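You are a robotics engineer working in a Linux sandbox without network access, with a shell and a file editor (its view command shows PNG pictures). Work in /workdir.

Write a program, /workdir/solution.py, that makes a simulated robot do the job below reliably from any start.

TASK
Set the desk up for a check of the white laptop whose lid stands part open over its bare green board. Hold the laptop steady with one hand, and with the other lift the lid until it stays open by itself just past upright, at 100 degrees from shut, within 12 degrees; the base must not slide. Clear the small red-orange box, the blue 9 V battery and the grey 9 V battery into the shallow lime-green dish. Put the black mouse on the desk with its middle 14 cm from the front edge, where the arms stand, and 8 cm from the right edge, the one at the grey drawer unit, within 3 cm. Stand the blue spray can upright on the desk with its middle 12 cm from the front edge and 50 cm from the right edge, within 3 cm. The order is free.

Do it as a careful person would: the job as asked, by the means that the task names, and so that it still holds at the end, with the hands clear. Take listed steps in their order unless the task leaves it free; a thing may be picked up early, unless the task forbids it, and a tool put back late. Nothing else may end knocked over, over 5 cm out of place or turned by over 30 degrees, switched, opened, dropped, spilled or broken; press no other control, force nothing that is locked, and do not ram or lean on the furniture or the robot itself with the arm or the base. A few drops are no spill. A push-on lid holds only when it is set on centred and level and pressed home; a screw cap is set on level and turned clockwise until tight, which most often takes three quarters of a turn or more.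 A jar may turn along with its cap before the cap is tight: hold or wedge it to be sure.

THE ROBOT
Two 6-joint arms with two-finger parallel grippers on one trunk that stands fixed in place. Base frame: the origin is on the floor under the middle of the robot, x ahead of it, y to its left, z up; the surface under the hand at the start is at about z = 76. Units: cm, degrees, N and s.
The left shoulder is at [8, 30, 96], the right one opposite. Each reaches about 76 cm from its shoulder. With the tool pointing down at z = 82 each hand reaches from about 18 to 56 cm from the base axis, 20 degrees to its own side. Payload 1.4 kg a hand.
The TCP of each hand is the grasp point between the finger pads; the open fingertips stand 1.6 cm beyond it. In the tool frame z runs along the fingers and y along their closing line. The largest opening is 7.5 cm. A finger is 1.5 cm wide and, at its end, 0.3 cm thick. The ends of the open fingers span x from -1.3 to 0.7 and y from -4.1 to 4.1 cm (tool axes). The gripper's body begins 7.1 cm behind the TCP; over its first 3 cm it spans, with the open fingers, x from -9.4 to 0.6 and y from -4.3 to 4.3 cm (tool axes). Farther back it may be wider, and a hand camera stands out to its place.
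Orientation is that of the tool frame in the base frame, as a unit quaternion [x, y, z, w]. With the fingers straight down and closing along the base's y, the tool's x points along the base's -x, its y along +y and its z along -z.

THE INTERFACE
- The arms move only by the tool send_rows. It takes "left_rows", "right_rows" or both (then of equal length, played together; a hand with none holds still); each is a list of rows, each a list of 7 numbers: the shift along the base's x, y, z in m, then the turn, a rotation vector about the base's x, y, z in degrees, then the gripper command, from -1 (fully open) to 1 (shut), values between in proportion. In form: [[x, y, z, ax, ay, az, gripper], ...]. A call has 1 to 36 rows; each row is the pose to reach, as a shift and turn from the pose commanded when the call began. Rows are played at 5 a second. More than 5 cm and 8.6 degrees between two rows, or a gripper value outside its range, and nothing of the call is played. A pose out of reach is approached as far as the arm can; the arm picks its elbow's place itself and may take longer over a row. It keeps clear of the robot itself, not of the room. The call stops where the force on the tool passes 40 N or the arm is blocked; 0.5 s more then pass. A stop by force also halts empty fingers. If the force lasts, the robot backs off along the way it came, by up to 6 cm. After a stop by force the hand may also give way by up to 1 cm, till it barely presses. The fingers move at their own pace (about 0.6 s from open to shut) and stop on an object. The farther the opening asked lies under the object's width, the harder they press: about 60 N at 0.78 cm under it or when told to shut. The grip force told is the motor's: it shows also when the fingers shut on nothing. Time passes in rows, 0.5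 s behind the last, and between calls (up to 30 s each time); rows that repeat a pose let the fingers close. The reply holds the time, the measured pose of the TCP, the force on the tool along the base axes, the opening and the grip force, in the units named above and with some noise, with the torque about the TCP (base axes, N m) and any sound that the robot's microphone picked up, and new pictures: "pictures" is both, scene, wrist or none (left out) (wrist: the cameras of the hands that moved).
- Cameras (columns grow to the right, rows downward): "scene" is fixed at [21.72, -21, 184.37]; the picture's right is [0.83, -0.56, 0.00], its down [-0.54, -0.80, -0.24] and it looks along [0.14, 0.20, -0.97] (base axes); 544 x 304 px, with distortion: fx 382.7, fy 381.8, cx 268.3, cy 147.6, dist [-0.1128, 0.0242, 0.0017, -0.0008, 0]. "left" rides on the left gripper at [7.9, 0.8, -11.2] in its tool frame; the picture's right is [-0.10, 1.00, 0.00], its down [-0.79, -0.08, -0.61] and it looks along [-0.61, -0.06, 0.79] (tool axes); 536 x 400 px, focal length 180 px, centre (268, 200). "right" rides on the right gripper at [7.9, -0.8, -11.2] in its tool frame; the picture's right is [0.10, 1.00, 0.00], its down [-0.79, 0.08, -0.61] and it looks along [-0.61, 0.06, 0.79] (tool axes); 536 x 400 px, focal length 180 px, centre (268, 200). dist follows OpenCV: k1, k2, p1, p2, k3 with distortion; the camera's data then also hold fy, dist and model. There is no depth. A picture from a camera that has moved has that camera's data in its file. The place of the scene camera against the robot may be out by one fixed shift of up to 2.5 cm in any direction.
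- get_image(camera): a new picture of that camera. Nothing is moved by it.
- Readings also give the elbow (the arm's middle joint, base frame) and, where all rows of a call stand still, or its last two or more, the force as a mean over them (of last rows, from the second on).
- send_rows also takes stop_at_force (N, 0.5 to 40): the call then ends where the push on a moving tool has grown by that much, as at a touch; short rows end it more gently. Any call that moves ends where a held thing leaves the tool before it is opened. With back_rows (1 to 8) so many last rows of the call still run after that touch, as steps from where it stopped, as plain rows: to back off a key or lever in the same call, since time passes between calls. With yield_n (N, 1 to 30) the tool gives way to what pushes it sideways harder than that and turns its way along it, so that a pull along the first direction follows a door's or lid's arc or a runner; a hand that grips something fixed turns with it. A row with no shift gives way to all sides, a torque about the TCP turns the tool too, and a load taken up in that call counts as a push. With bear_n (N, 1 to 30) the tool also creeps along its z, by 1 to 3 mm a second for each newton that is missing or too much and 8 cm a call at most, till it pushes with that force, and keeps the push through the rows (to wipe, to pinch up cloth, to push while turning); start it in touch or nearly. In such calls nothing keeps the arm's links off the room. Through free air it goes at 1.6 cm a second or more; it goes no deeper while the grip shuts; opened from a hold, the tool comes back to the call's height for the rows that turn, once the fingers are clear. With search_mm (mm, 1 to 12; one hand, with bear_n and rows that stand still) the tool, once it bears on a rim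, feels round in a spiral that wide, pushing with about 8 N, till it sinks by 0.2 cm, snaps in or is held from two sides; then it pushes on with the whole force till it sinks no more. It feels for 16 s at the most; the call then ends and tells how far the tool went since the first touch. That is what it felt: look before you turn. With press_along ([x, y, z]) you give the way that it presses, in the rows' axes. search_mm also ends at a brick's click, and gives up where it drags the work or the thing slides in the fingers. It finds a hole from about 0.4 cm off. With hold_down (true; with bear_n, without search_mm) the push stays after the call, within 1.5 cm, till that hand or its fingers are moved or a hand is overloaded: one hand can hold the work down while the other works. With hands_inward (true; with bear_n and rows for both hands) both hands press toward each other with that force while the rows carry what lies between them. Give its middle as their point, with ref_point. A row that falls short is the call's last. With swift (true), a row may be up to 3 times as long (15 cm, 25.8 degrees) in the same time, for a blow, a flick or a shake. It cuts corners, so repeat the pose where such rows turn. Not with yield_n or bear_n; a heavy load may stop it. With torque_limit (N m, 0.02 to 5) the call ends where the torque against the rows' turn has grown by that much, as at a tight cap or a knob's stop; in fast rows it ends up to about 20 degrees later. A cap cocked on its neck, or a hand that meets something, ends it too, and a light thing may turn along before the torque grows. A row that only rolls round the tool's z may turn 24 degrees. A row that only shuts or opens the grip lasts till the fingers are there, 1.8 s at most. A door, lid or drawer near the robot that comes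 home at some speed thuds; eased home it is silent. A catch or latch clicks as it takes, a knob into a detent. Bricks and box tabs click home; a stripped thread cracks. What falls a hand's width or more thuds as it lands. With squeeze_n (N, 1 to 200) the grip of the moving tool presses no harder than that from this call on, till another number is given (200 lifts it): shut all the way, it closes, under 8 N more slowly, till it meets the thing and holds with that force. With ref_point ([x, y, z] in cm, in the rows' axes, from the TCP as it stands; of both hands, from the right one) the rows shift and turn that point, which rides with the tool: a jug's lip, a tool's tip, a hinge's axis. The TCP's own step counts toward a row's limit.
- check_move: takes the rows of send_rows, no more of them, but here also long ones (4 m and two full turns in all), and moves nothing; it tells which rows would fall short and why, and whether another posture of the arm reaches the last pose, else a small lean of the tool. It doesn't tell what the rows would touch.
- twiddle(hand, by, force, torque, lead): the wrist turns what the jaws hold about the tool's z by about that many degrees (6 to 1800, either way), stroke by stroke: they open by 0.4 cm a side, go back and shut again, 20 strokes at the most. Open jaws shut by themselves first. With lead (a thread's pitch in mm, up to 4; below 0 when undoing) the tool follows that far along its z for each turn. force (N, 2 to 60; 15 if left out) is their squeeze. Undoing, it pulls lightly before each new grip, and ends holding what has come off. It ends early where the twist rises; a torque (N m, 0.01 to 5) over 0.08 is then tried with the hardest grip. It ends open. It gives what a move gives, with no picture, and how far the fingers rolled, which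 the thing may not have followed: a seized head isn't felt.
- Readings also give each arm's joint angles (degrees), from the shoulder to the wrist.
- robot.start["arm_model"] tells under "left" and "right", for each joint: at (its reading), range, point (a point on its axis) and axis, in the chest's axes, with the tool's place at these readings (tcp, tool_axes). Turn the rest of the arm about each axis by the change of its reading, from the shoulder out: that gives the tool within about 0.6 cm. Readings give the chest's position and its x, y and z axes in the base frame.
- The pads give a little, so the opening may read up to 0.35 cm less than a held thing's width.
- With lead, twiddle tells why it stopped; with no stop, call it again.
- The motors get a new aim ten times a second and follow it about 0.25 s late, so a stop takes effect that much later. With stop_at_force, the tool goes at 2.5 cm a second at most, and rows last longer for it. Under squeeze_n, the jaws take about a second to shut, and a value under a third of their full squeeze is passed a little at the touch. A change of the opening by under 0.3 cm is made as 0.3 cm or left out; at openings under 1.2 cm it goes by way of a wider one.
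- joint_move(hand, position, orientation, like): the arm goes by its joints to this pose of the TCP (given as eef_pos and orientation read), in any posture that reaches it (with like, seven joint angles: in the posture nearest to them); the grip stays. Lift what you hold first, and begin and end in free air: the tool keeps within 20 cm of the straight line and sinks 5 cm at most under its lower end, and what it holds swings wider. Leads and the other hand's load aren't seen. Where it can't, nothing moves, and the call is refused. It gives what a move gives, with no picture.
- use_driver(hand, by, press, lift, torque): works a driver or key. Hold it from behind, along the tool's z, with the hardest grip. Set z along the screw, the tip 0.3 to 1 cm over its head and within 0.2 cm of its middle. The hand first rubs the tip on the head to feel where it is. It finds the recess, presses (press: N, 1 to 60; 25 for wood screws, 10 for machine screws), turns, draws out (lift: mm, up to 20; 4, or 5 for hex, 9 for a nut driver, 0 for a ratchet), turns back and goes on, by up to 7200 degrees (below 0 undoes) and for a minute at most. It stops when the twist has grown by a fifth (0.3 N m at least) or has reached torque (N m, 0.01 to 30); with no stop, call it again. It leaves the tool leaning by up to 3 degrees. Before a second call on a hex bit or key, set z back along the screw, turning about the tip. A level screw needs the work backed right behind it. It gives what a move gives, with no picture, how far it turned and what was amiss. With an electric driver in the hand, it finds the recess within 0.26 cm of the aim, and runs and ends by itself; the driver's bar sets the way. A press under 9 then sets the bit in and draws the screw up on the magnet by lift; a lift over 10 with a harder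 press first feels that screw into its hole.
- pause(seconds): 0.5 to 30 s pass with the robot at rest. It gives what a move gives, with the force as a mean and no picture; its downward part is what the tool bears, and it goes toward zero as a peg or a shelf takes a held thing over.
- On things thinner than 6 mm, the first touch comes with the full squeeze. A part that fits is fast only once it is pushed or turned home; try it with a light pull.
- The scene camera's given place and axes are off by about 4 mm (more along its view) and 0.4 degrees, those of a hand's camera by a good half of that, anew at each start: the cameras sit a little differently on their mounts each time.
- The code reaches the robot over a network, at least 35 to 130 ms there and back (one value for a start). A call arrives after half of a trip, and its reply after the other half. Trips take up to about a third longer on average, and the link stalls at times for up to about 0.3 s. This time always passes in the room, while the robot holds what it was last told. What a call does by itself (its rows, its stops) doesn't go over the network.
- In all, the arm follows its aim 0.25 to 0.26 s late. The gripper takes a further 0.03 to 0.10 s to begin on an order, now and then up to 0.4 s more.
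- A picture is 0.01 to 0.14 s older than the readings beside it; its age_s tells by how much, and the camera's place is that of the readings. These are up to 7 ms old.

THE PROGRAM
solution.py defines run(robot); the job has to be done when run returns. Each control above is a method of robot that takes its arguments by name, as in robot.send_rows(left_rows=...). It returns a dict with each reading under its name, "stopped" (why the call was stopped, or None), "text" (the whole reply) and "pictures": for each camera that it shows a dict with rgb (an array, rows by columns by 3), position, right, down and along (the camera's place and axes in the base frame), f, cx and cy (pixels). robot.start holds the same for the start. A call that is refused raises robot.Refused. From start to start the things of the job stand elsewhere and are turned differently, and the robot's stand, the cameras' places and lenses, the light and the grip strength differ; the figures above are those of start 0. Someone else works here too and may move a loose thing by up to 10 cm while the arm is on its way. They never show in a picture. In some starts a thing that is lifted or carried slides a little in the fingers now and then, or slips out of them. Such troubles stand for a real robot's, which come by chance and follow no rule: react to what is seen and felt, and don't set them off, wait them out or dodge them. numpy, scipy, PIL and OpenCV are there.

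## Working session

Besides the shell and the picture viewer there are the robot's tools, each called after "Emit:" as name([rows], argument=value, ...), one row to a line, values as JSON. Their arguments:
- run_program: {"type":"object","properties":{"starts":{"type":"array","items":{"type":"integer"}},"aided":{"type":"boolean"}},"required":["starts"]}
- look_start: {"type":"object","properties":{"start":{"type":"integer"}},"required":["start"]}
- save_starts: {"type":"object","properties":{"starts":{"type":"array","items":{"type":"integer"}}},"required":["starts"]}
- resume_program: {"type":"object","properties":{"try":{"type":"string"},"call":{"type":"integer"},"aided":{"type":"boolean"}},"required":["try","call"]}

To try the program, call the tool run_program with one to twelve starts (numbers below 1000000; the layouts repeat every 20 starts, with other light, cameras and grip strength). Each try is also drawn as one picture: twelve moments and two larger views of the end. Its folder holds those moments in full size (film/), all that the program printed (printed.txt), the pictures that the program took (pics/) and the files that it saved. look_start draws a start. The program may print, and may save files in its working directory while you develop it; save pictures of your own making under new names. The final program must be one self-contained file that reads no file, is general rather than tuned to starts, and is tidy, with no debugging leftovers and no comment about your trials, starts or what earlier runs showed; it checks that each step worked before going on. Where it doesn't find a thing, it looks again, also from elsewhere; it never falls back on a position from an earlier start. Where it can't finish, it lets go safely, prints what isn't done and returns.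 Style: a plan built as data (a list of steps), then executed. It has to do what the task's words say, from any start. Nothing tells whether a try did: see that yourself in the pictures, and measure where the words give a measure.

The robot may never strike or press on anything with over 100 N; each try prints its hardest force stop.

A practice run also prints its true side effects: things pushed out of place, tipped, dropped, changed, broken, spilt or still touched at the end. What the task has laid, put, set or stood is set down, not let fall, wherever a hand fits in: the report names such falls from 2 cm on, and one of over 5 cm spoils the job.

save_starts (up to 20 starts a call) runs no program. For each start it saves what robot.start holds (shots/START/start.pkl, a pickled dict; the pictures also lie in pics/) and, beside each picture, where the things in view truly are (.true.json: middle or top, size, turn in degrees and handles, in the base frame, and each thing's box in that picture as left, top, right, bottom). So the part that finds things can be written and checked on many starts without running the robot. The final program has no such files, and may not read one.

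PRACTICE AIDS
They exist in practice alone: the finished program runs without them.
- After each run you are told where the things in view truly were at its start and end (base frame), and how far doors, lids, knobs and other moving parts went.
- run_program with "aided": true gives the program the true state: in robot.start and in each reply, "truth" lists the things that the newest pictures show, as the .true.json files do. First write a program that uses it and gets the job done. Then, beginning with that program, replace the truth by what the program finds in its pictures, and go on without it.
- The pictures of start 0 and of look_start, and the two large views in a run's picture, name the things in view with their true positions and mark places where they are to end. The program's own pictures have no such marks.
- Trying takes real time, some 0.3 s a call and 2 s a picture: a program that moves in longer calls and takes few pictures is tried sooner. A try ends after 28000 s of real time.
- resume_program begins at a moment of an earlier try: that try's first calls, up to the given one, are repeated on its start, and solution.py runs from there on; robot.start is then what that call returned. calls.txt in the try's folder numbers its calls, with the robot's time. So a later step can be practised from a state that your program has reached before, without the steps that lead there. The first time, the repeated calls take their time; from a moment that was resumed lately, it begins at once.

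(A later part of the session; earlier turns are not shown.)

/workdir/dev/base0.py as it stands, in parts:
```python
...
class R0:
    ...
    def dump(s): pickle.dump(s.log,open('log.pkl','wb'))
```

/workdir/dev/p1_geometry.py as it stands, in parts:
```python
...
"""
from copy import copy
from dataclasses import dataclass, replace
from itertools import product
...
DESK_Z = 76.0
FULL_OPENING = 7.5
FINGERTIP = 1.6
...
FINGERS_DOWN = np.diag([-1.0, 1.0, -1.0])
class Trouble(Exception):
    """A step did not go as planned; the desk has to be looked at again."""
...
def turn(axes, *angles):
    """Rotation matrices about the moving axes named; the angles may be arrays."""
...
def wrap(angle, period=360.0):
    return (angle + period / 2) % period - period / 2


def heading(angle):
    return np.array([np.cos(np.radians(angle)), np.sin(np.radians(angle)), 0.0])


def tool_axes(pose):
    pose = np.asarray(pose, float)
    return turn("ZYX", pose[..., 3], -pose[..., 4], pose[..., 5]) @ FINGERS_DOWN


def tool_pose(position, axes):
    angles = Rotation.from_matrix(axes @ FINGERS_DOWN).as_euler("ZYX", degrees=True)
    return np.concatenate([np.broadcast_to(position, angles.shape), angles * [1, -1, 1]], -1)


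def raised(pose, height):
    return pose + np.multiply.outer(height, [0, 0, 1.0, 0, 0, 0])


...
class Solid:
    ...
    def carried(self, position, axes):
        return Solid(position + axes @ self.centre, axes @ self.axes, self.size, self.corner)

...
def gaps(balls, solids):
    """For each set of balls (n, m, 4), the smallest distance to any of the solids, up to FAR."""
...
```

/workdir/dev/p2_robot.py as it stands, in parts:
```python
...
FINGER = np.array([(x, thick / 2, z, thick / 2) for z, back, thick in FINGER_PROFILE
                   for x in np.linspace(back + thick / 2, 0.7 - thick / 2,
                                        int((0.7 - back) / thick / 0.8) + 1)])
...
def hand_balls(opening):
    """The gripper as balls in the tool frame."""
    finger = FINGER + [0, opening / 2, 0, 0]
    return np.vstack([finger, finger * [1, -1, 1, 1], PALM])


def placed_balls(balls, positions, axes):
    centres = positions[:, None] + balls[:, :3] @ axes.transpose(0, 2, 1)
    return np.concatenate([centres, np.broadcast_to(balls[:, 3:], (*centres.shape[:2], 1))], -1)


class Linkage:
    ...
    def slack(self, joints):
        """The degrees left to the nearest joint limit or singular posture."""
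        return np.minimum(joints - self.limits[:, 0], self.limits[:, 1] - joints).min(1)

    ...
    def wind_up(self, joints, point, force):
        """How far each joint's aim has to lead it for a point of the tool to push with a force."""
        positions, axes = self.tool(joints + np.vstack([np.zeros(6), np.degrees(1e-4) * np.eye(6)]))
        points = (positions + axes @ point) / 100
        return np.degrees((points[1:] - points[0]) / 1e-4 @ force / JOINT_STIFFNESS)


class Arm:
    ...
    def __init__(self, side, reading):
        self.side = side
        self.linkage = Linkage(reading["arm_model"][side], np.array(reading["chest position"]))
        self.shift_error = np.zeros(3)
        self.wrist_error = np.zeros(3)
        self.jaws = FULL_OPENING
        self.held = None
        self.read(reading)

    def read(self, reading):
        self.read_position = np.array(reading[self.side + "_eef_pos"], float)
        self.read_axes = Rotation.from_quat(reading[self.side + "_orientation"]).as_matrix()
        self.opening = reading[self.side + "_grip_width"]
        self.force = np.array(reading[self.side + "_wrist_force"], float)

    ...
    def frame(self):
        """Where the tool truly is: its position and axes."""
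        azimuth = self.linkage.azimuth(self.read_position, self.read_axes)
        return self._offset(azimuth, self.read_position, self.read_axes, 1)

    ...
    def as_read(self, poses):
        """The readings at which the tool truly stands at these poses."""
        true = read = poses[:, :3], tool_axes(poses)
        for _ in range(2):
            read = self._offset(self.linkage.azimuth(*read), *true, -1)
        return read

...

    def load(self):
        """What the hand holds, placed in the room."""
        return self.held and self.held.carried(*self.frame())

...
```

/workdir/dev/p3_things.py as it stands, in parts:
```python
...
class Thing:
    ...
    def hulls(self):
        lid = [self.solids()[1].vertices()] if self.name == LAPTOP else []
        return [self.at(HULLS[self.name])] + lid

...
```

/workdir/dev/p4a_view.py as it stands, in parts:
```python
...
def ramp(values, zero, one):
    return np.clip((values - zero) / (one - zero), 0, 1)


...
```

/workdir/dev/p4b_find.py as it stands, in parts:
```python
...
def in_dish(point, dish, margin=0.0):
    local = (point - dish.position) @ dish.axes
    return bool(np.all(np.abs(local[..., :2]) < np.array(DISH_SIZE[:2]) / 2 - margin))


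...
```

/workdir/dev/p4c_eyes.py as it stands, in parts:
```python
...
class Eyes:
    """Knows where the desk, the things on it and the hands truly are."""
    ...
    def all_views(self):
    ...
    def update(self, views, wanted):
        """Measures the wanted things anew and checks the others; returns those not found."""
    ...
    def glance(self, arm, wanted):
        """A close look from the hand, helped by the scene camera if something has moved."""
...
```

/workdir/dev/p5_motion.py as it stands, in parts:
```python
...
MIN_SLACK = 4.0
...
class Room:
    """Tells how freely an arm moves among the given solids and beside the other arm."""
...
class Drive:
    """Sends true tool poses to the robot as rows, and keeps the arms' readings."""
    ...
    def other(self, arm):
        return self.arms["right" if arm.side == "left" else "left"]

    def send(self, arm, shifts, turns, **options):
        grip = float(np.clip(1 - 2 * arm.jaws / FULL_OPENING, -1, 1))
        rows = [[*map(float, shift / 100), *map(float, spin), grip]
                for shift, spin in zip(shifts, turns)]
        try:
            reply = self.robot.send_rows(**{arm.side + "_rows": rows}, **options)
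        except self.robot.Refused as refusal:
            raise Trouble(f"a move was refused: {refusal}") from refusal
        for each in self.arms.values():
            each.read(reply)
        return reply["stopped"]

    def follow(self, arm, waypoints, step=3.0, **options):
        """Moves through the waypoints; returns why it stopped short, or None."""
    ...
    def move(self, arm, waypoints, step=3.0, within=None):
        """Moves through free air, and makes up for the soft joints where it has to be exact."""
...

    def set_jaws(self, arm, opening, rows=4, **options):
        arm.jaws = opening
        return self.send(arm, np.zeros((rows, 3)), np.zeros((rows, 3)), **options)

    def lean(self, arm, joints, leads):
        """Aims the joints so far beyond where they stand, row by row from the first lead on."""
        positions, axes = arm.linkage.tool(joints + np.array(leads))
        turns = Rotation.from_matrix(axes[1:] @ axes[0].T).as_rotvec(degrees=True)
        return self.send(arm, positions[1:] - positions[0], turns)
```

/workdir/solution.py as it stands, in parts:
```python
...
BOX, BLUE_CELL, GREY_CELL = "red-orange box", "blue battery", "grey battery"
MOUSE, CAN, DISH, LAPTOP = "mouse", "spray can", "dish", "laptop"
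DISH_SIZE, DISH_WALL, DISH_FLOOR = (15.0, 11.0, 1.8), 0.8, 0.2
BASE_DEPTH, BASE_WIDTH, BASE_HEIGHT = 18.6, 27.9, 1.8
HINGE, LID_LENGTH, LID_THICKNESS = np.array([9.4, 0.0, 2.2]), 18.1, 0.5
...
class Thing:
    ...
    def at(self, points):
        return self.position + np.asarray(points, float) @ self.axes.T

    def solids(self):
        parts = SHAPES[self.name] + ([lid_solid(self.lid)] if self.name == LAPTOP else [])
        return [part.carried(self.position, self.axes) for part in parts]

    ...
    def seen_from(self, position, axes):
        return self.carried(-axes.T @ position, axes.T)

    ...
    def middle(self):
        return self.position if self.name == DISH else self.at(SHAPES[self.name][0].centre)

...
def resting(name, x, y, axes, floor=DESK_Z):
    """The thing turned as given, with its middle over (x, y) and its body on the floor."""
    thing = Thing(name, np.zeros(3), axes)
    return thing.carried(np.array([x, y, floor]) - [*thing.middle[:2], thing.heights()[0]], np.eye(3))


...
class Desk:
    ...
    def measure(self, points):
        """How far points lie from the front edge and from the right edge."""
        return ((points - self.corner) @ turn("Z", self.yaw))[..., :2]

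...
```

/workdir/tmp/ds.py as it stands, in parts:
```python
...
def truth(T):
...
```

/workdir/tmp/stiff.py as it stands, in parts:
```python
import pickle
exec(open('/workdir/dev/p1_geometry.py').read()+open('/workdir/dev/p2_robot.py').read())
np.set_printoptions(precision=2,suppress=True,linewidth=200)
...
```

```bash
cd /workdir && cat > dev/p6_grips.py <<'E'


# ---------------------------------------------------------------- choosing grips and places

PITCHES = np.arange(-40, 51, 10.0)
SPINS = turn("Z", np.arange(0, 360, 15.0))
PINCH_POINT = np.array([-0.3, 0.0, 0.4])
FINGER_ROOM = (3.4, 2.2)
CARRY_HEIGHT, TRAVEL_Z = 3.5, 91.5


@dataclass
class Grip:
    """A tool pose round a thing, and the pose above it where the open fingers are clear of it."""
    arm: Arm
    pose: np.ndarray
    above: np.ndarray
    opening: float
    merit: float
    width: float = 0.0


def closing_ways(thing):
    """For each width at which a thing can be pinched squarely, the yaws of the tool that do it."""
    body = thing.solids()[0]
    if thing.name == CAN and thing.upright:
        return [(body.size[0], np.arange(0, 360, 15))]
    across = zip(body.axes.T, body.size)
    if thing.name == CAN:
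        across = [(np.cross(body.axes[:, 2], [0, 0, 1]), body.size[0])]
    return [(size, np.degrees(np.arctan2(axis[1], axis[0])) + [-90, 90])
            for axis, size in across if abs(axis[2]) < 0.5 and size < 5]


def grip_heights(thing):
    """How far above its floor a thing is pinched; a tall one higher up if room is short."""
    height = np.ptp(thing.heights())
    return [height - 1.3] if height > 6 else [2.7, 3.9] if height > 4.7 else [0]


def finger_depths(poses):
    """How far the fingers reach below the TCP."""
    return -(tool_axes(poses)[:, 2] @ FINGER[:, :3].T - FINGER[:, 3]).min(1)


def clear_above(poses, thing):
    """The poses raised till the fingers are above the thing."""
    return raised(poses, thing.hulls()[0][:, 2].max() + 0.9 + finger_depths(poses) - poses[:, 2])


def along_columns(poses, above, measure):
    """The least of a measure on each straight way between a pose and the one above it."""
    columns = np.linspace(poses, above, 4, axis=1)
    return measure(columns.reshape(-1, 6)).reshape(-1, 4).min(1)


def worth(values, least, enough):
    """More is better up to a point; less than the least is no good at all."""
    return np.where(values < least, -np.inf, np.minimum(values, enough))


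def reach_merits(room, poses, above):
    """Prefers poses well within reach, and the one that the hand already stands over."""
    change = poses - room.arm.pose()
    angles = np.abs(wrap(change[:, 3:])).sum(1)
    return (0.08 * worth(along_columns(poses, above, room.slack), MIN_SLACK, 20) - 0.002 * angles
            - 0.9 * ramp(np.hypot(*change.T[:2]) / 2 + angles / 20, 0.3, 1))


def room_merits(room, poses, above, opening):
    """Prefers poses that leave the open hand room on its way down and up."""
    return 2 * worth(along_columns(poses, above, lambda p: room.gaps(p, hand_balls(opening))), 0.3, 1.8)


def finger_merits(thing, poses, above, opening):
    """Prefers poses that leave room between the open hand and the thing itself."""
    def to_thing(column):
        return gaps(placed_balls(hand_balls(opening), column[:, :3], tool_axes(column)), thing.solids())
    return 1.5 * worth(along_columns(poses, above, to_thing), 0.5, 1.6)


def openings(width):
    return sorted({min(width + spare, FULL_OPENING) for spare in FINGER_ROOM})


def ranked_grips(room, thing):
    """All ways for the room's arm to take the thing, best first."""
    floor, heights, grips = thing.heights()[0], grip_heights(thing), []
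    for width, yaws in closing_ways(thing):
        poses = np.array([(*thing.middle[:2], floor + height, yaw, pitch, 0)
                          for height, yaw, pitch in product(heights, yaws, PITCHES)])
        merits = -0.6 * (poses[:, 2] - floor - heights[0]) - 0.03 * np.abs(poses[:, 4] - 5) - 0.3 * width
        poses[:, :2] -= (tool_axes(poses) @ PINCH_POINT)[:, :2]
        poses[:, 2] = np.maximum(poses[:, 2], floor + 0.3 + finger_depths(poses))
        above = clear_above(poses, thing)
        merits += reach_merits(room, poses, above)
        poses, above, merits = (part[merits > -np.inf] for part in (poses, above, merits))
        if len(poses):
            totals = np.array([merits + room_merits(room, poses, above, opening)
                               + finger_merits(thing, poses, above, opening) for opening in openings(width)])
            grips += [Grip(room.arm, poses[k], above[k], openings(width)[best], totals[best, k], width)
                      for k, best in enumerate(totals.argmax(0)) if totals[best, k] > -np.inf]
    return sorted(grips, key=lambda grip: -grip.merit)


def best_release(room, held, width, rest, spots, merits):
    """The best way to set a held thing down, resting as given, on one of the spots; or None."""
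    thing = resting(held.name, 0, 0, rest, 0)
    axes = thing.axes @ held.axes.T
    position = thing.position - axes @ held.position
    upon = tool_pose(position, axes)[None]
    over = clear_above(upon, thing)
    poses = (tool_pose(SPINS @ position, SPINS @ axes) + np.c_[spots, 0 * spots][:, None]).reshape(-1, 6)
    above = raised(poses, max(over[0, 2] - upon[0, 2], CARRY_HEIGHT))
    apart = gaps(placed_balls(held.balls(), poses[:, :3], tool_axes(poses)), room.solids + room.robot)
    merits = merits.repeat(len(SPINS)) + reach_merits(room, poses, above) + 2 * worth(apart, 0.5, 1.6)
    chosen = np.argsort(-merits)[:min(250, (merits > -np.inf).sum())]
    if not len(chosen):
        return None
    poses, above = poses[chosen], above[chosen]
    totals = np.array([merits[chosen] + room_merits(room, poses, above, opening)
                       + finger_merits(thing, upon, over, opening) for opening in openings(width)])
    best, k = np.unravel_index(totals.argmax(), totals.shape)
    if totals[best, k] == -np.inf:
        return None
    return Grip(room.arm, poses[k], above[k], openings(width)[best], totals[best, k], width)


def overhead(room, pose):
    """The pose taken up to travel height, and drawn in as far as it needs to be."""
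    inward = -heading(room.arm.linkage.azimuth(pose[:3], tool_axes(pose)))
    backs = np.arange(0, 17, 2.0)
    poses = raised(pose, max(TRAVEL_Z - pose[2], 0)) + np.outer(backs, np.r_[inward, 0, 0, 0])
    merits = (np.minimum(room.slack(poses), MIN_SLACK + 2) - 0.05 * backs
              + np.minimum(room.gaps(poses, hand_balls(FULL_OPENING)), 1.0))
    return poses[merits.argmax()]


# Points on the shut fingers, in the tool frame, and on the laptop's front rim, in its frame.
HOLDING_TIP, LIFTING_TIP = np.array([-0.2, 0, FINGERTIP]), np.array([-0.9, 0, 1.5])
HOLD_INSET, HOLD_HEIGHT, LIFT_RADIUS = 1.5, 1.4, 16.3


def holding_pose(room, laptop):
    """A pose whose shut fingers rest just inside the front rim of the base."""
    poses, merits = [], []
    for side, tilt in product((5, 8, 2), (28, 20, 36)):
        point = laptop.at([HOLD_INSET - BASE_DEPTH / 2, side, HOLD_HEIGHT])
        azimuth = room.arm.linkage.azimuth(point, FINGERS_DOWN)
        axes = turn("ZYZ", azimuth, -tilt, 90) @ FINGERS_DOWN
        poses.append(tool_pose(point - axes @ HOLDING_TIP, axes))
        merits.append(-0.1 * abs(side - 5) - 0.04 * abs(tilt - 28))
    poses = np.array(poses)
    merits = (merits + 0.2 * worth(along_columns(poses, raised(poses, 4), room.slack), MIN_SLACK, 10)
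              + room_merits(room, poses, raised(poses, 4), 0))
    if merits.max() == -np.inf:
        raise Trouble("there is no room to hold the laptop")
    return poses[merits.argmax()]


def lifting_arc(room, laptop, angle):
    """Poses that put the shut fingers under the lid's edge, raise it to the angle, and draw back."""
    angles = np.r_[laptop.lid, np.linspace(laptop.lid, angle, 12), angle]
    stand_off = np.r_[3.0, np.zeros(12), 5.0]
    arcs, merits = [], []
    for side, slant, pitch in product((-6, -9, -3), (25, 15, 35), (80, 70)):
        local = np.c_[np.full(14, -LIFT_RADIUS), np.full(14, side), -stand_off]
        points = laptop.at(HINGE + (turn("Y", angles) @ local[..., None])[..., 0])
        pose = np.array([0, 0, 0, laptop.yaw + slant, pitch, 0])
        arcs.append(pose + np.c_[points - tool_axes(pose) @ LIFTING_TIP, np.zeros((14, 3))])
        merits.append(0.2 * worth(room.slack(arcs[-1]).min(), MIN_SLACK, 10)
                      + worth(room.gaps(arcs[-1], hand_balls(0)).min(), 0, 2)
                      - 0.1 * abs(side + 6) - 0.02 * abs(slant - 25) - 0.05 * (80 - pitch))
    if max(merits) == -np.inf:
        raise Trouble("there is no room to lift the lid")
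    return arcs[np.argmax(merits)]
E
cat > dev/p7_job.py <<'E'


# ---------------------------------------------------------------- what the hands can do

# Where the left hand stands to look over the desk; the right hand stands opposite.
VANTAGES = np.array([(31, 35, 100, -58, 30, 0), (33, 22, 100, -25, 15, 0), (38, 19, 98, -85, 10, 0)], float)
MIRROR = {"left": np.ones(6), "right": np.array([1, -1, 1, -1, 1, -1])}
SQUEEZE, HOLD_FORCE = 30, 10
LOOKS = 6


def arrived(arm, pose):
    change = pose - arm.pose()
    return np.linalg.norm(change[:3]) < 1.2 and np.abs(wrap(change[3:])).sum() < 12


class Hands:
    """The robot's skills. Each one raises Trouble when its checks fail."""

    def __init__(self, robot):
        self.drive = Drive(robot)
        self.arms = list(self.drive.arms.values())
        self.eyes = Eyes(robot, self.arms)

    def room(self, arm, without=None):
        return Room(arm, self.drive.other(arm), self.eyes.solids(without))

    def travel(self, arm, goal, within=None):
        balls = hand_balls(arm.opening if arm.held else max(arm.jaws, arm.opening))
        if arm.held:
            route = self.room(arm).route(goal, np.vstack([balls, arm.held.balls()]), 1.4, climb_cost=8)
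        else:
            route = self.room(arm).route(goal, balls, 2.5, climb_cost=1)
        self.drive.move(arm, route, 2.0 if arm.held else 3.0, within)

    def withdraw(self, arm):
        """Takes an empty hand straight up from among the things."""
        pose = arm.pose()
        if pose[2] < TRAVEL_Z - 1.5:
            pose = raised(pose, min(TRAVEL_Z - pose[2], 4))
            self.drive.follow(arm, [pose, overhead(self.room(arm), pose)], 1.5)

    def park(self, arm, vantage=VANTAGES[0]):
        goal, pose = vantage * MIRROR[arm.side], arm.pose()
        if self.eyes.desk is None:
            self.drive.move(arm, [raised(pose, 5), np.r_[min(pose[0], 34), pose[1], 100, 0, 10, 0], goal])
        elif np.linalg.norm((goal - pose) * [1, 1, 1, 0.3, 0.3, 0.3]) > 4:
            self.withdraw(arm)
            self.travel(arm, goal)

    def survey(self):
        """Measures everything, from further vantages if something is not found."""
        missing = list(COLOURS)
        for vantage in VANTAGES:
            for arm in self.arms:
                self.park(arm, vantage)
            missing = self.eyes.update(self.eyes.all_views(), missing)
            if not missing:
                break
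        for name in missing:
            self.eyes.things.pop(name, None)
        for arm in self.arms:
            self.park(arm)

    def choose_grip(self, step, arms, count):
        """The best of the grips with which the step's thing can also be set down as asked."""
        thing, best, best_merit = self.eyes.things[step.name], None, -np.inf
        for arm in arms:
            room, tried = self.room(arm, step.name), 0
            for grip in ranked_grips(room, thing)[:30]:
                held = thing.seen_from(grip.pose[:3], tool_axes(grip.pose))
                release = best_release(room, held, grip.width, step.rest(thing), *step.spots(self.eyes))
                if release and grip.merit + release.merit > best_merit:
                    best, best_merit = grip, grip.merit + release.merit
                tried += release is not None
                if tried == count:
                    break
        if best is None:
            raise Trouble(f"there is no room to take the {step.name} and set it down")
        return best

    def pick(self, step):
        """Takes the step's thing and lifts it; returns the grip."""
        grip = self.choose_grip(step, self.arms, 3)
        arm = grip.arm
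        arm.jaws = grip.opening
        self.travel(arm, overhead(self.room(arm), grip.above))
        for _ in range(LOOKS):
            self.eyes.glance(arm, [step.name])
            grip = self.choose_grip(step, [arm], 2)
            arm.jaws, ready = grip.opening, arrived(arm, grip.above)
            self.travel(arm, grip.above, within=0.3 if ready else 0.6)
            if ready:
                break
        else:
            raise Trouble(f"the {step.name} does not stay in sight under the hand")
        if self.drive.lower(arm, grip.pose) > 0.8:
            raise Trouble(f"the fingers do not get down round the {step.name}")
        self.drive.set_jaws(arm, 0, rows=6, squeeze_n=SQUEEZE)
        if abs(arm.opening - grip.width) > 0.7:
            found = arm.opening
            self.drive.set_jaws(arm, grip.opening)
            raise Trouble(f"the fingers shut to {found:.1f} cm on the {step.name}, not {grip.width}")
        arm.take(self.eyes.things.pop(step.name))
        self.drive.move(arm, [raised(arm.pose(), CARRY_HEIGHT)], 1.0, within=0.6)
        return grip

    def place(self, arm, rest, spots, watched):
        """Carries the held thing low over the desk and sets it down on the best of the spots."""
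        checked = False
        for look in range(LOOKS):
            if look:
                self.eyes.glance(arm, watched)
            release = best_release(self.room(arm), arm.held, arm.held_width, rest, *spots(self.eyes))
            if release is None:
                raise Trouble(f"there is no room to set the {arm.held.name} down")
            over = raised(release.pose, CARRY_HEIGHT)
            ready = look and arrived(arm, over)
            self.travel(arm, over, within=0.3 if ready else 0.6)
            if ready:
                if self.drive.lower(arm, raised(release.pose, -0.2)) < 1.0 or checked:
                    return self.let_go(arm, release.opening, release.above)
                # It touched too early: either it has slid in the fingers or something is under it.
                checked = True
                self.drive.move(arm, [over], 1.0)
        raise Trouble(f"the place for the {arm.held.name} does not stay in sight")

    def let_go(self, arm, opening, above):
        self.forget_load(arm)
        self.drive.set_jaws(arm, opening, rows=5)
        self.drive.follow(arm, [above], 0.8)

    def forget_load(self, arm):
        load, arm.held = arm.load(), None
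        floor = DESK_Z + DISH_FLOOR * (DISH in self.eyes.things and in_dish(load.middle, self.eyes.things[DISH]))
        self.eyes.things[load.name] = resting(load.name, *load.middle[:2], levelled(load.axes), floor)

    def free(self, arm):
        """Sets down whatever the hand still holds, on the nearest free spot."""
        if arm.held and arm.holds():
            load, desk = arm.load(), self.eyes.desk
            spots = np.array([desk.point(*place) for place in product(range(4, 30, 3), range(5, 70, 3))])
            away = np.linalg.norm(spots - load.middle, axis=1)
            nearest = np.argsort(away)[:60]
            try:
                self.place(arm, levelled(load.axes), lambda eyes: (spots[nearest], -0.2 * away[nearest]), [])
            except Trouble:
                if arm.holds():
                    pose = arm.pose()
                    self.drive.follow(arm, [raised(pose, DESK_Z - arm.load().heights()[0])], 0.6)
                    self.let_go(arm, min(arm.opening + 2.2, FULL_OPENING), raised(pose, 2))
        if arm.held:
            self.forget_load(arm)

    def open_lid(self, angle):
        holder, lifter = self.arms
        for arm in self.arms:
            self.drive.set_jaws(arm, 0, rows=2, squeeze_n=20)
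        laptop = self.eyes.things[LAPTOP]
        room = self.room(holder, LAPTOP)
        room.solids.append(laptop.solids()[1])
        pose = holding_pose(room, laptop)
        self.travel(holder, overhead(room, pose))
        self.eyes.glance(holder, [])
        self.travel(holder, raised(pose, 3), within=0.5)
        self.eyes.glance(holder, [])
        if np.linalg.norm(self.eyes.things[LAPTOP].middle - laptop.middle) > 1:
            raise Trouble("the laptop has been moved")
        self.drive.move(holder, [raised(pose, 1.5)], 0.8, within=0.3)
        if self.drive.lower(holder, raised(pose, -0.3)) > 1.5:
            raise Trouble("the hand does not get down on the laptop's base")
        with self.drive.pressing(holder, HOLDING_TIP, HOLD_FORCE):
            arc = lifting_arc(self.room(lifter, LAPTOP), laptop, angle)
            clear = arc[0] - np.r_[8 * heading(arc[0, 3]), 0, 0, 0]
            self.travel(lifter, clear)
            try:
                self.drive.move(lifter, arc[:1], 1.5, within=0.4)
                self.drive.move(lifter, arc[1:-1], 0.7, within=1.0)
            finally:
                self.drive.follow(lifter, [lifter.pose() - np.r_[8 * heading(arc[0, 3]), 0, 0, 0]], 1.5)
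        self.drive.follow(holder, [raised(holder.pose(), 3)], 0.8)
        self.park(lifter)


# ---------------------------------------------------------------- the plan

class Move:
    """A step that takes a thing and sets it down on one of its spots."""
    watched = []

    def rest(self, thing):
        """How the thing is to rest when it is set down."""
        return np.eye(3) if self.name == CAN and not thing.upright else thing.axes

    def do(self, hands):
        rest = self.rest(hands.eyes.things[self.name])
        grip = hands.pick(self)
        hands.place(grip.arm, self.rest(replace(grip.arm.held, axes=levelled(grip.arm.load().axes))), self.spots, self.watched)


@dataclass
class IntoDish(Move):
    name: str
    watched = [DISH]

    def __str__(self):
        return f"put the {self.name} into the dish"

    def spots(self, eyes):
        local = np.array(list(product(np.linspace(-4.5, 4.5, 13), np.linspace(-2.4, 2.4, 5), [DISH_FLOOR])))
        return eyes.things[DISH].at(local), 0.15 * np.abs(local[:, 0])

    def done(self, eyes):
        return in_dish(eyes.things[self.name].middle, eyes.things[DISH], DISH_WALL)


@dataclass
class OnDesk(Move):
    name: str
    from_front: float
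    from_right: float

    def __str__(self):
        return f"stand the {self.name} {self.from_front} cm from the front and {self.from_right} cm from the right"

    def spots(self, eyes):
        offsets = np.array([reach * heading(angle) for reach in (0.7, 1.4) for angle in range(0, 360, 45)]
                           + [np.zeros(3)])
        return eyes.desk.point(self.from_front, self.from_right) + offsets, -2.5 * np.linalg.norm(offsets, axis=1)

    def done(self, eyes):
        thing = eyes.things[self.name]
        miss = eyes.desk.measure(thing.middle) - [self.from_front, self.from_right]
        return thing.upright and np.linalg.norm(miss) < 2.0


@dataclass
class LidOpen:
    name: str
    angle: float
    watched = []

    def __str__(self):
        return f"hold the {self.name} and lift its lid to {self.angle} degrees"

    def do(self, hands):
        if hands.eyes.things[self.name].lid > self.angle:
            raise Trouble("the lid stands too far back")
        hands.open_lid(self.angle)

    def done(self, eyes):
        return abs(eyes.things[self.name].lid - self.angle) <= 8


PLAN = [
    IntoDish(BOX),
    IntoDish(BLUE_CELL),
    IntoDish(GREY_CELL),
    OnDesk(MOUSE, from_front=14, from_right=8),
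    OnDesk(CAN, from_front=12, from_right=50),
    LidOpen(LAPTOP, angle=100),
]
ROUNDS, TRIES_IN_A_ROW = 3, 2


def in_sight(step, eyes):
    return all(name in eyes.things for name in [step.name, *step.watched])


def attempt(skill, *arguments):
    try:
        skill(*arguments)
    except Trouble as trouble:
        print("Trouble:", trouble)


def run(robot):
    hands = Hands(robot)
    eyes = hands.eyes
    attempt(hands.survey)
    for _, step, _ in product(range(ROUNDS), PLAN, range(TRIES_IN_A_ROW)):
        if in_sight(step, eyes) and not step.done(eyes):
            print("Step:", step)
            attempt(step.do, hands)
            for arm in hands.arms:
                attempt(hands.free, arm)
            attempt(hands.survey)
    for step in PLAN:
        print("Done:" if in_sight(step, eyes) and step.done(eyes) else "NOT done:", step)
E
python3 - <<'E'
def sub(f,a,b,n=1):
    s=open(f).read(); assert s.count(a)>=1,(f,a); open(f,'w').write(s.replace(a,b,n))
sub('dev/p1_geometry.py','from copy import copy\n','from contextlib import contextmanager\nfrom copy import copy\n')
sub('dev/p1_geometry.py','def raised(','''def levelled(axes):
    """The axes tilted so that the most upright of them is exactly so."""
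    up = axes[:, np.abs(axes[2]).argmax()]
    return Rotation.from_rotvec(np.cross(up, [0, 0, np.sign(up[2])])).as_matrix() @ axes


def raised(''')
sub('dev/p2_robot.py','        self.held = None\n','        self.held, self.held_width = None, 0.0\n')
sub('dev/p2_robot.py','''    def load(self):
''','''    def take(self, thing):
        """Notes that the fingers have shut on the thing, which has drawn it to their middle."""
        held = thing.seen_from(*self.frame())
        self.held, self.held_width = held.carried([0, -held.middle[1], 0], np.eye(3)), self.opening

    def holds(self):
        return self.opening > 0.5 * self.held_width

    def load(self):
''')
sub('dev/p5_motion.py','''        return reply["stopped"]
''','''        if arm.held and not arm.holds():
            raise Trouble(f"the {arm.held.name} has slipped out of the fingers")
        return reply["stopped"]
''')
s=open('dev/p5_motion.py').read()
s=s.replace('''    def set_jaws(''','''    def lower(self, arm, pose):
        """Goes slowly down to a pose; returns how far above it the hand stays."""
        for last in (False, True):
            stopped = self.follow(arm, [pose], 0.7)
            miss = arm.pose()[:3] - pose[:3]
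            if stopped or miss[2] > 1.0 or np.linalg.norm(miss) < 0.3:
                break
        return miss[2]

    def set_jaws(''').replace('for last in (False, True):','for _ in range(2):')
s+='''
    @contextmanager
    def pressing(self, arm, point, force):
        """Keeps a point of the tool pressed straight down on what it touches."""
        joints, touch = arm.joints(), arm.read_position
        lead = arm.linkage.wind_up(joints, point, np.array([0, 0, -force]))
        if self.lean(arm, joints, [lead * share for share in np.r_[np.linspace(0, 1, 9), 1]]):
            raise Trouble("the press was stopped")
        pressed = arm.read_position
        try:
            if np.linalg.norm(pressed - touch) > 1.5:
                raise Trouble("the pressing hand finds no firm support")
            yield
        finally:
            for share in (1, 0.75, 0.5, 0.25):
                if self.lean(arm, joints, [lead * (share - step) for step in (0, 0.125, 0.25)]):
                    break
                if arm.read_position[2] > pressed[2] + 0.7:
                    break
'''
open('dev/p5_motion.py','w').write(s)
E
cat > dev/debug.py <<'E'


# ================================================================ DEBUG HARNESS (not in the final file)
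import pickle, time, traceback, copy as _copy
np.set_printoptions(precision=2,suppress=True,linewidth=220)
_NAMES={'small orange box':BOX,'wireless mouse':MOUSE,'green parts dish':DISH,'contact cleaner can':CAN,'opened laptop':LAPTOP}
class Spy:
    def __init__(s,robot): s.r=robot; s.start=robot.start; s.Refused=robot.Refused; s.log=[('start',{},robot.start)]; s.truth=robot.start.get('truth',[]); s.clock=0; s.pic=0
    def __getattr__(s,n):
        def f(**kw):
            r=getattr(s.r,n)(**kw); s.log.append((n,kw,r)); s.clock=r.get('clock',s.clock)
            if r.get('pictures'): s.truth=r.get('truth',[]); s.fresh.extend(s.truth)
            if r.get('stopped'): print('   STOPPED',len(s.log)-1,r['stopped'][:200])
            if n=='send_rows':
                for k in r:
                    if 'sound' in k or 'heard' in k: print('   SOUND',len(s.log)-1,k,r[k])
            return r
        return f
SPY=None; SNAP=[]
def _tag(): return f'[{len(SPY.log)-1:3d} t={SPY.clock:5.1f}]'
def _true(name,near):
    c=[x for x in SPY.fresh if (_NAMES.get(x['name'])==name or (x['name']=='9 V battery' and name in(BLUE_CELL,GREY_CELL))) and 'centre' in x]
    return min(c[::-1],key=lambda x:np.linalg.norm(np.array(x['centre'])-near).round(1)) if c else None
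_update=Eyes.update
def _u(self,views,wanted):
    old=dict(self.things); t0=time.time()
    SNAP.append(dict(call=len(SPY.log)-1,views=[(v.position,v.axes,np.packbits(v.hidden)) for v in views],wanted=list(wanted),things={n:(t.position,t.axes,t.lid) for n,t in old.items()},desk=(self.desk.corner,self.desk.yaw)))
    m=_update(self,views,wanted); o=''
    for n,t in self.things.items():
        if t is not old.get(n):
            o+=f' | {n[:4]} {t.middle[0]:.1f},{t.middle[1]:.1f} {t.yaw:.0f}'+('' if t.upright else ' LY')+(f' lid {t.lid:.0f}' if n==LAPTOP else '')+('' if n in wanted else ' !MOVED')
            x=_true(n,t.middle)
            if x: e=t.middle-x['centre']; o+=f' (e {e[0]:.1f},{e[1]:.1f} {wrap(t.yaw-x["yaw"]-{LAPTOP:90,CAN:180}.get(n,0),360 if n==CAN else 180):.0f})'
    print(_tag(),'look',len(views),o,'MISSING %s'%m if m else '',f'{time.time()-t0:.1f}s'); SPY.fresh=[]
    return m
Eyes.update=_u
_align=align
def align(*a):
    c=_align(*a)
    if c is None: print(_tag(),'  ALIGN FAILED')
    elif np.linalg.norm(c[:3])>1.0 or np.linalg.norm(c[3:])>3: print(_tag(),'  align',c)
    return c
_choose=Hands.choose_grip
def _c(self,*a):
    t0=time.time(); g=_choose(self,*a); print(_tag(),'  grip',g.arm.side,g.pose.round(1),'open',round(g.opening,1),'merit',round(g.merit,1),f'{time.time()-t0:.1f}s'); return g
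Hands.choose_grip=_c
_lower=Drive.lower
def _l(self,arm,pose):
    a=arm.pose()-pose; n=len(SPY.log); r=_lower(self,arm,pose); e=arm.pose()-pose; e[3:]=wrap(e[3:])
    print(_tag(),'  lower',arm.side,pose.round(1),'from',a[:2].round(2),'miss',e.round(2),'calls',len(SPY.log)-n,'F',arm.force); return r
Drive.lower=_l
_jaws=Drive.set_jaws
def _j(self,arm,opening,**k):
    r=_jaws(self,arm,opening,**k)
    if PICS and arm.pose()[2]<86: SPY.get_image(camera=arm.side)
    print(_tag(),'  jaws',arm.side,round(opening,1),'->',arm.opening); return r
Drive.set_jaws=_j
_route=Room.route
def _r(self,goal,balls,wanted,**k):
    t0=time.time(); r=_route(self,goal,balls,wanted,**k)
    if len(r)>1 or time.time()-t0>1: print(_tag(),'  route',self.arm.side,self.arm.pose().round(0),*[p.round(0) for p in r],f'{time.time()-t0:.1f}s')
    return r
Room.route=_r
_lean=Drive.lean
def _le(self,arm,*a):
    r=_lean(self,arm,*a); print(_tag(),'  lean',arm.pose().round(1),arm.force); return r
Drive.lean=_le
_allv=Eyes.all_views
def _av(self):
    new=self.desk is None; v=_allv(self)
    if new: print('desk',self.desk,'shift',self.scene_shift,[(a.shift_error,a.wrist_error) for a in self.arms])
    return v
Eyes.all_views=_av
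PICS=False
_run=run
def run(robot):
    global SPY
    SPY=Spy(robot); SPY.fresh=[]; t0=time.time()
    try: _run(SPY)
    except Exception: traceback.print_exc(file=__import__('sys').stdout)
    finally:
        print('END',_tag(),f'real {time.time()-t0:.0f}s')
        pickle.dump((SPY.log,SNAP),open('log.pkl','wb'))
E
cat > build.sh <<'E'
#!/bin/bash
# build.sh [debug] : assembles solution.py
cd /workdir
cat dev/p[1-7]*.py > solution.py
if [ "$1" = debug ]; then cat dev/debug.py >> solution.py; [ -n "$2" ] && echo "$2" >> solution.py; fi
python3 -m py_compile solution.py && wc -l solution.py
E
chmod +x build.sh; ./build.sh debug PICS=True
sed -i 's/p\[1-5\]/p[1-7]/' tmp/ds.py
cat > tmp/t11.py <<'E'
# offline planning test with true things
from ds import *
class R:
    Refused=ValueError
for s in map(int,sys.argv[1:]):
    st,T=load(s); r=R(); r.start=st; H=Hands(r); E=H.eyes; E.things,E.desk=truth(T)
    def put(a,p): a.read_position,a.read_axes=p[:3].copy(),tool_axes(p)
    def go(a,route,step=3,within=None):
        if len(route)>1: print('      route',a.pose().round(0),*[p.round(0) for p in route])
        put(a,route[-1]); a.opening=a.jaws if not a.held else a.opening
    H.drive.move=go; H.drive.follow=go
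    for a in H.arms: put(a,VANTAGES[0]*MIRROR[a.side])
    print('start',s)
    for step in PLAN[:5]:
      try:
        t0=time.time(); g=H.choose_grip(step,H.arms,3); t1=time.time()-t0; a=g.arm; a.jaws=g.opening
        H.travel(a,overhead(H.room(a),g.above)); H.travel(a,g.above); put(a,g.pose); a.opening=g.width; th=E.things.pop(step.name); a.take(th); put(a,raised(g.pose,CARRY_HEIGHT))
        rel=best_release(H.room(a),a.held,g.width,step.rest(th),*step.spots(E)); H.travel(a,raised(rel.pose,CARRY_HEIGHT)); put(a,rel.pose); H.forget_load(a); a.opening=a.jaws=rel.opening; put(a,rel.above); H.park(a)
        d=E.things[DISH]; t=E.things[step.name]
        print(f'  {step.name[:5]:5s} {a.side[0]}',g.pose.round(0),f'{g.opening:.1f} m={g.merit:.1f} ->',rel.pose.round(0),f'{rel.opening:.1f} m={rel.merit:.1f}',((t.middle-d.position)@d.axes)[:2].round(1) if step.watched else E.desk.measure(t.middle).round(1),f'{t1:.1f}s {time.time()-t0:.1f}s')
      except Trouble as e: print('  TROUBLE',step.name,e)
    h,l=H.arms; lap=E.things[LAPTOP]
    for a in H.arms: a.opening=a.jaws=0
    room=H.room(h,LAPTOP); room.solids.append(lap.solids()[1]); p=holding_pose(room,lap); H.travel(h,overhead(room,p)); H.travel(h,raised(p,3)); put(h,p)
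    rm=H.room(l,LAPTOP); arc=lifting_arc(rm,lap,100); H.travel(l,arc[0]-np.r_[8*heading(arc[0,3]),0,0,0])
    print('  hold',p.round(0),room.slack(p[None]).round(0),room.gaps(p[None],hand_balls(0)).round(1),'arc',arc[0].round(0),arc[-2].round(0),rm.slack(arc).min().round(0),rm.gaps(arc,hand_balls(0)).min().round(1))
E
cd tmp && python3 t11.py 0 1 3
```

```text
1597 solution.py
start 0
      route [ 38.  11.  92. -98. -10.  -0.] [ 36.   7.  92. -96.   1.  -0.] [ 38.  11.  81. -98. -10.   0.]
      route [ 28.  -2.  82. -23. -10.  -0.] [ 28.  -2.  86. -23. -10.  -0.] [ 26.  -1.  92. -23. -10.  -0.]
  red-o l [ 38.  11.  78. 262. -10.   0.] 5.8 m=5.4 -> [ 28.  -2.  78. -23. -10.   0.] 5.8 m=9.7 [ 1.5 -0. ] 1.6s 2.0s
      route [44. 10. 92. -2. -0.  0.] [50. 10. 92.  7. 11.  0.] [46.  9. 83. -2.  0.  0.]
      route [46.  9. 82. -2. -0.  0.] [ 40.   1.  82. -59.   1.   0.] [  26.   -7.   82. -107.    0.    0.]
      route [  26.   -7.   84. -107.   -0.    0.] [  26.   -7.   88. -107.    0.    0.] [  26.   -7.   92. -107.    0.    0.]
  blue  l [46.  9. 79. -2.  0.  0.] 6.0 m=5.3 -> [  26.   -7.   79. -107.   -0.    0.] 4.8 m=9.5 [-3.8  0. ] 1.8s 2.3s
      route [ 42. -16.  82.  13.  10.   0.] [35. -1. 82. 48.  7.  0.] [29. -0. 82. 73. 10.  0.]
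      route [29. -0. 84. 73. 10.  0.] [29. -0. 88. 73. 10.  0.] [29. -0. 92. 73. 10.  0.]
  grey  r [ 42. -16.  79.  13.  10.   0.] 6.0 m=5.6 -> [29. -0. 79. 73. 10.  0.] 6.0 m=7.5 [ 4.5 -0. ] 0.7s 1.0s
      route [ 34. -26.  82. -14. -10.   0.] [ 34. -26.  86. -14. -10.   0.] [ 34. -26.  92. -14. -10.   0.]
  mouse r [ 23. -21.  78. -14. -10.   0.] 7.5 m=4.4 -> [ 34. -26.  78. -14. -10.   0.] 7.5 m=9.7 [14.  8.] 0.7s 1.0s
  spray l [ 47.  22.  84. 285.  30.   0.] 7.5 m=4.3 -> [ 32.  16.  84. -75.  30.  -0.] 7.5 m=9.7 [12. 50.] 0.6s 0.9s
  hold [ 49.  -8.  79.  52.  -0. -28.] [30.] [4.] arc [ 52. -20.  89.  15.  80.   0.] [ 66. -23.  94.  15.  80.   0.] 21.0 4.0
start 1
      route [ 35.   3.  82. -45.  10.   0.] [ 35.   3.  86. -45.  10.   0.] [ 35.   3.  92. -45.  10.   0.]
  red-o l [ 36.  14.  78. -45.  10.   0.] 5.8 m=5.8 -> [ 35.   3.  78. -45.  10.   0.] 5.8 m=10.0 [-1.5  0. ] 1.5s 1.9s
      route [ 57.  18.  92. -81.  50.  -0.] [ 64.  18.  92. -72.  61.  -0.] [ 59.  17.  83. -81.  50.   0.]
      route [ 59.  17.  83. -81.  50.   0.] [ 56.  22.  93. -77.  42.   0.] [ 34.  -2.  84. -96.  50.   0.]
      route [ 34.  -2.  84. -96.  50.   0.] [ 34.  -2.  88. -96.  50.   0.] [ 34.  -2.  92. -96.  50.   0.]
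  blue  l [ 59.  17.  80. -81.  50.   0.] 5.2 m=1.6 -> [ 34.  -2.  80. -96.  50.   0.] 5.2 m=10.4 [3.7 0. ] 0.6s 3.4s
      route [37.  5. 84. 51. 20.  0.] [37.  5. 88. 51. 20.  0.] [37.  5. 92. 51. 20.  0.]
  grey  l [ 47.  -4.  80. -24.  20.   0.] 6.0 m=4.7 -> [37.  5. 80. 51. 20.  0.] 6.0 m=7.4 [-4.5  1.2] 0.9s 1.1s
      route [ 40. -21.  82.  99.  10.   0.] [ 40. -21.  86.  99.  10.   0.] [ 40. -21.  92.  99.  10.   0.]
  mouse r [  30.  -19.   78. -261.   10.    0.] 7.5 m=4.8 -> [ 40. -21.  78.  99.  10.   0.] 7.5 m=9.7 [14.  8.] 0.8s 1.2s
  spray l [ 53.  28.  84. 300.  20.   0.] 7.5 m=4.3 -> [ 37.  21.  84. -60.  20.  -0.] 7.5 m=9.3 [12. 50.] 0.7s 0.9s
  hold [ 54.  -3.  79.  58.  -0. -28.] [30.] [4.] arc [ 57. -15.  89.  15.  80.   0.] [ 71. -18.  94.  15.  80.   0.] 29.0 4.0
start 3
      route [24.  3. 82. 85. 20.  0.] [24.  3. 86. 85. 20.  0.] [24.  3. 92. 85. 20.  0.]
  red-o r [35. 14. 78. 40. 20.  0.] 5.8 m=5.5 -> [24.  3. 78. 85. 20. -0.] 5.8 m=9.8 [-1.5 -0. ] 1.8s 2.2s
      route [ 34.   5.  83. -15.  -0.   0.] [ 34.   5.  84. -15.  -0.   0.] [23. -1. 84.  7.  1.  0.] [19.  3. 84. -0.  0.  0.] [19.  3. 84. -0.  0.  0.]
      route [19.  3. 84. -0. -0.  0.] [19.  3. 88. -0.  0.  0.] [19.  3. 92. -0.  0.  0.]
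  blue  l [ 34.   5.  80. -15.   0.   0.] 5.2 m=5.0 -> [19.  3. 80. -0.  0.  0.] 5.2 m=10.3 [3. 0.] 2.9s 3.4s
      route [27.  3. 84. 13. -0.  0.] [27.  3. 88. 13.  0.  0.] [27.  3. 92. 13.  0.  0.]
  grey  r [29. -7. 79. 13.  0.  0.] 5.2 m=5.9 -> [27.  3. 79. 13.  0.  0.] 5.2 m=6.0 [-4.5  1.2] 0.9s 1.1s
      route [ 19. -12.  92.  17.  -0.   0.] [ 22. -10.  92.  13.   0.   0.] [ 19. -12.  81.  17.   0.   0.]
      route [ 29. -26.  81.  17.  -0.   0.] [ 29. -26.  85.  17.   0.   0.] [ 29. -26.  92.  17.   0.   0.]
  mouse r [ 19. -12.  78.  17.   0.   0.] 7.5 m=1.9 -> [ 29. -26.  78.  17.  -0.   0.] 7.5 m=9.7 [14.  8.] 0.8s 1.1s
  spray l [ 42.  22.  84. 300.  10.   0.] 7.5 m=4.4 -> [ 27.  16.  84. -60.  10.   0.] 7.5 m=9.2 [12. 50.] 0.9s 1.2s
  hold [ 44.  -8.  79.  49.  -0. -28.] [29.] [4.] arc [ 47. -20.  89.  15.  80.   0.] [ 61. -23.  94.  15.  80.   0.] 16.0 4.0
```

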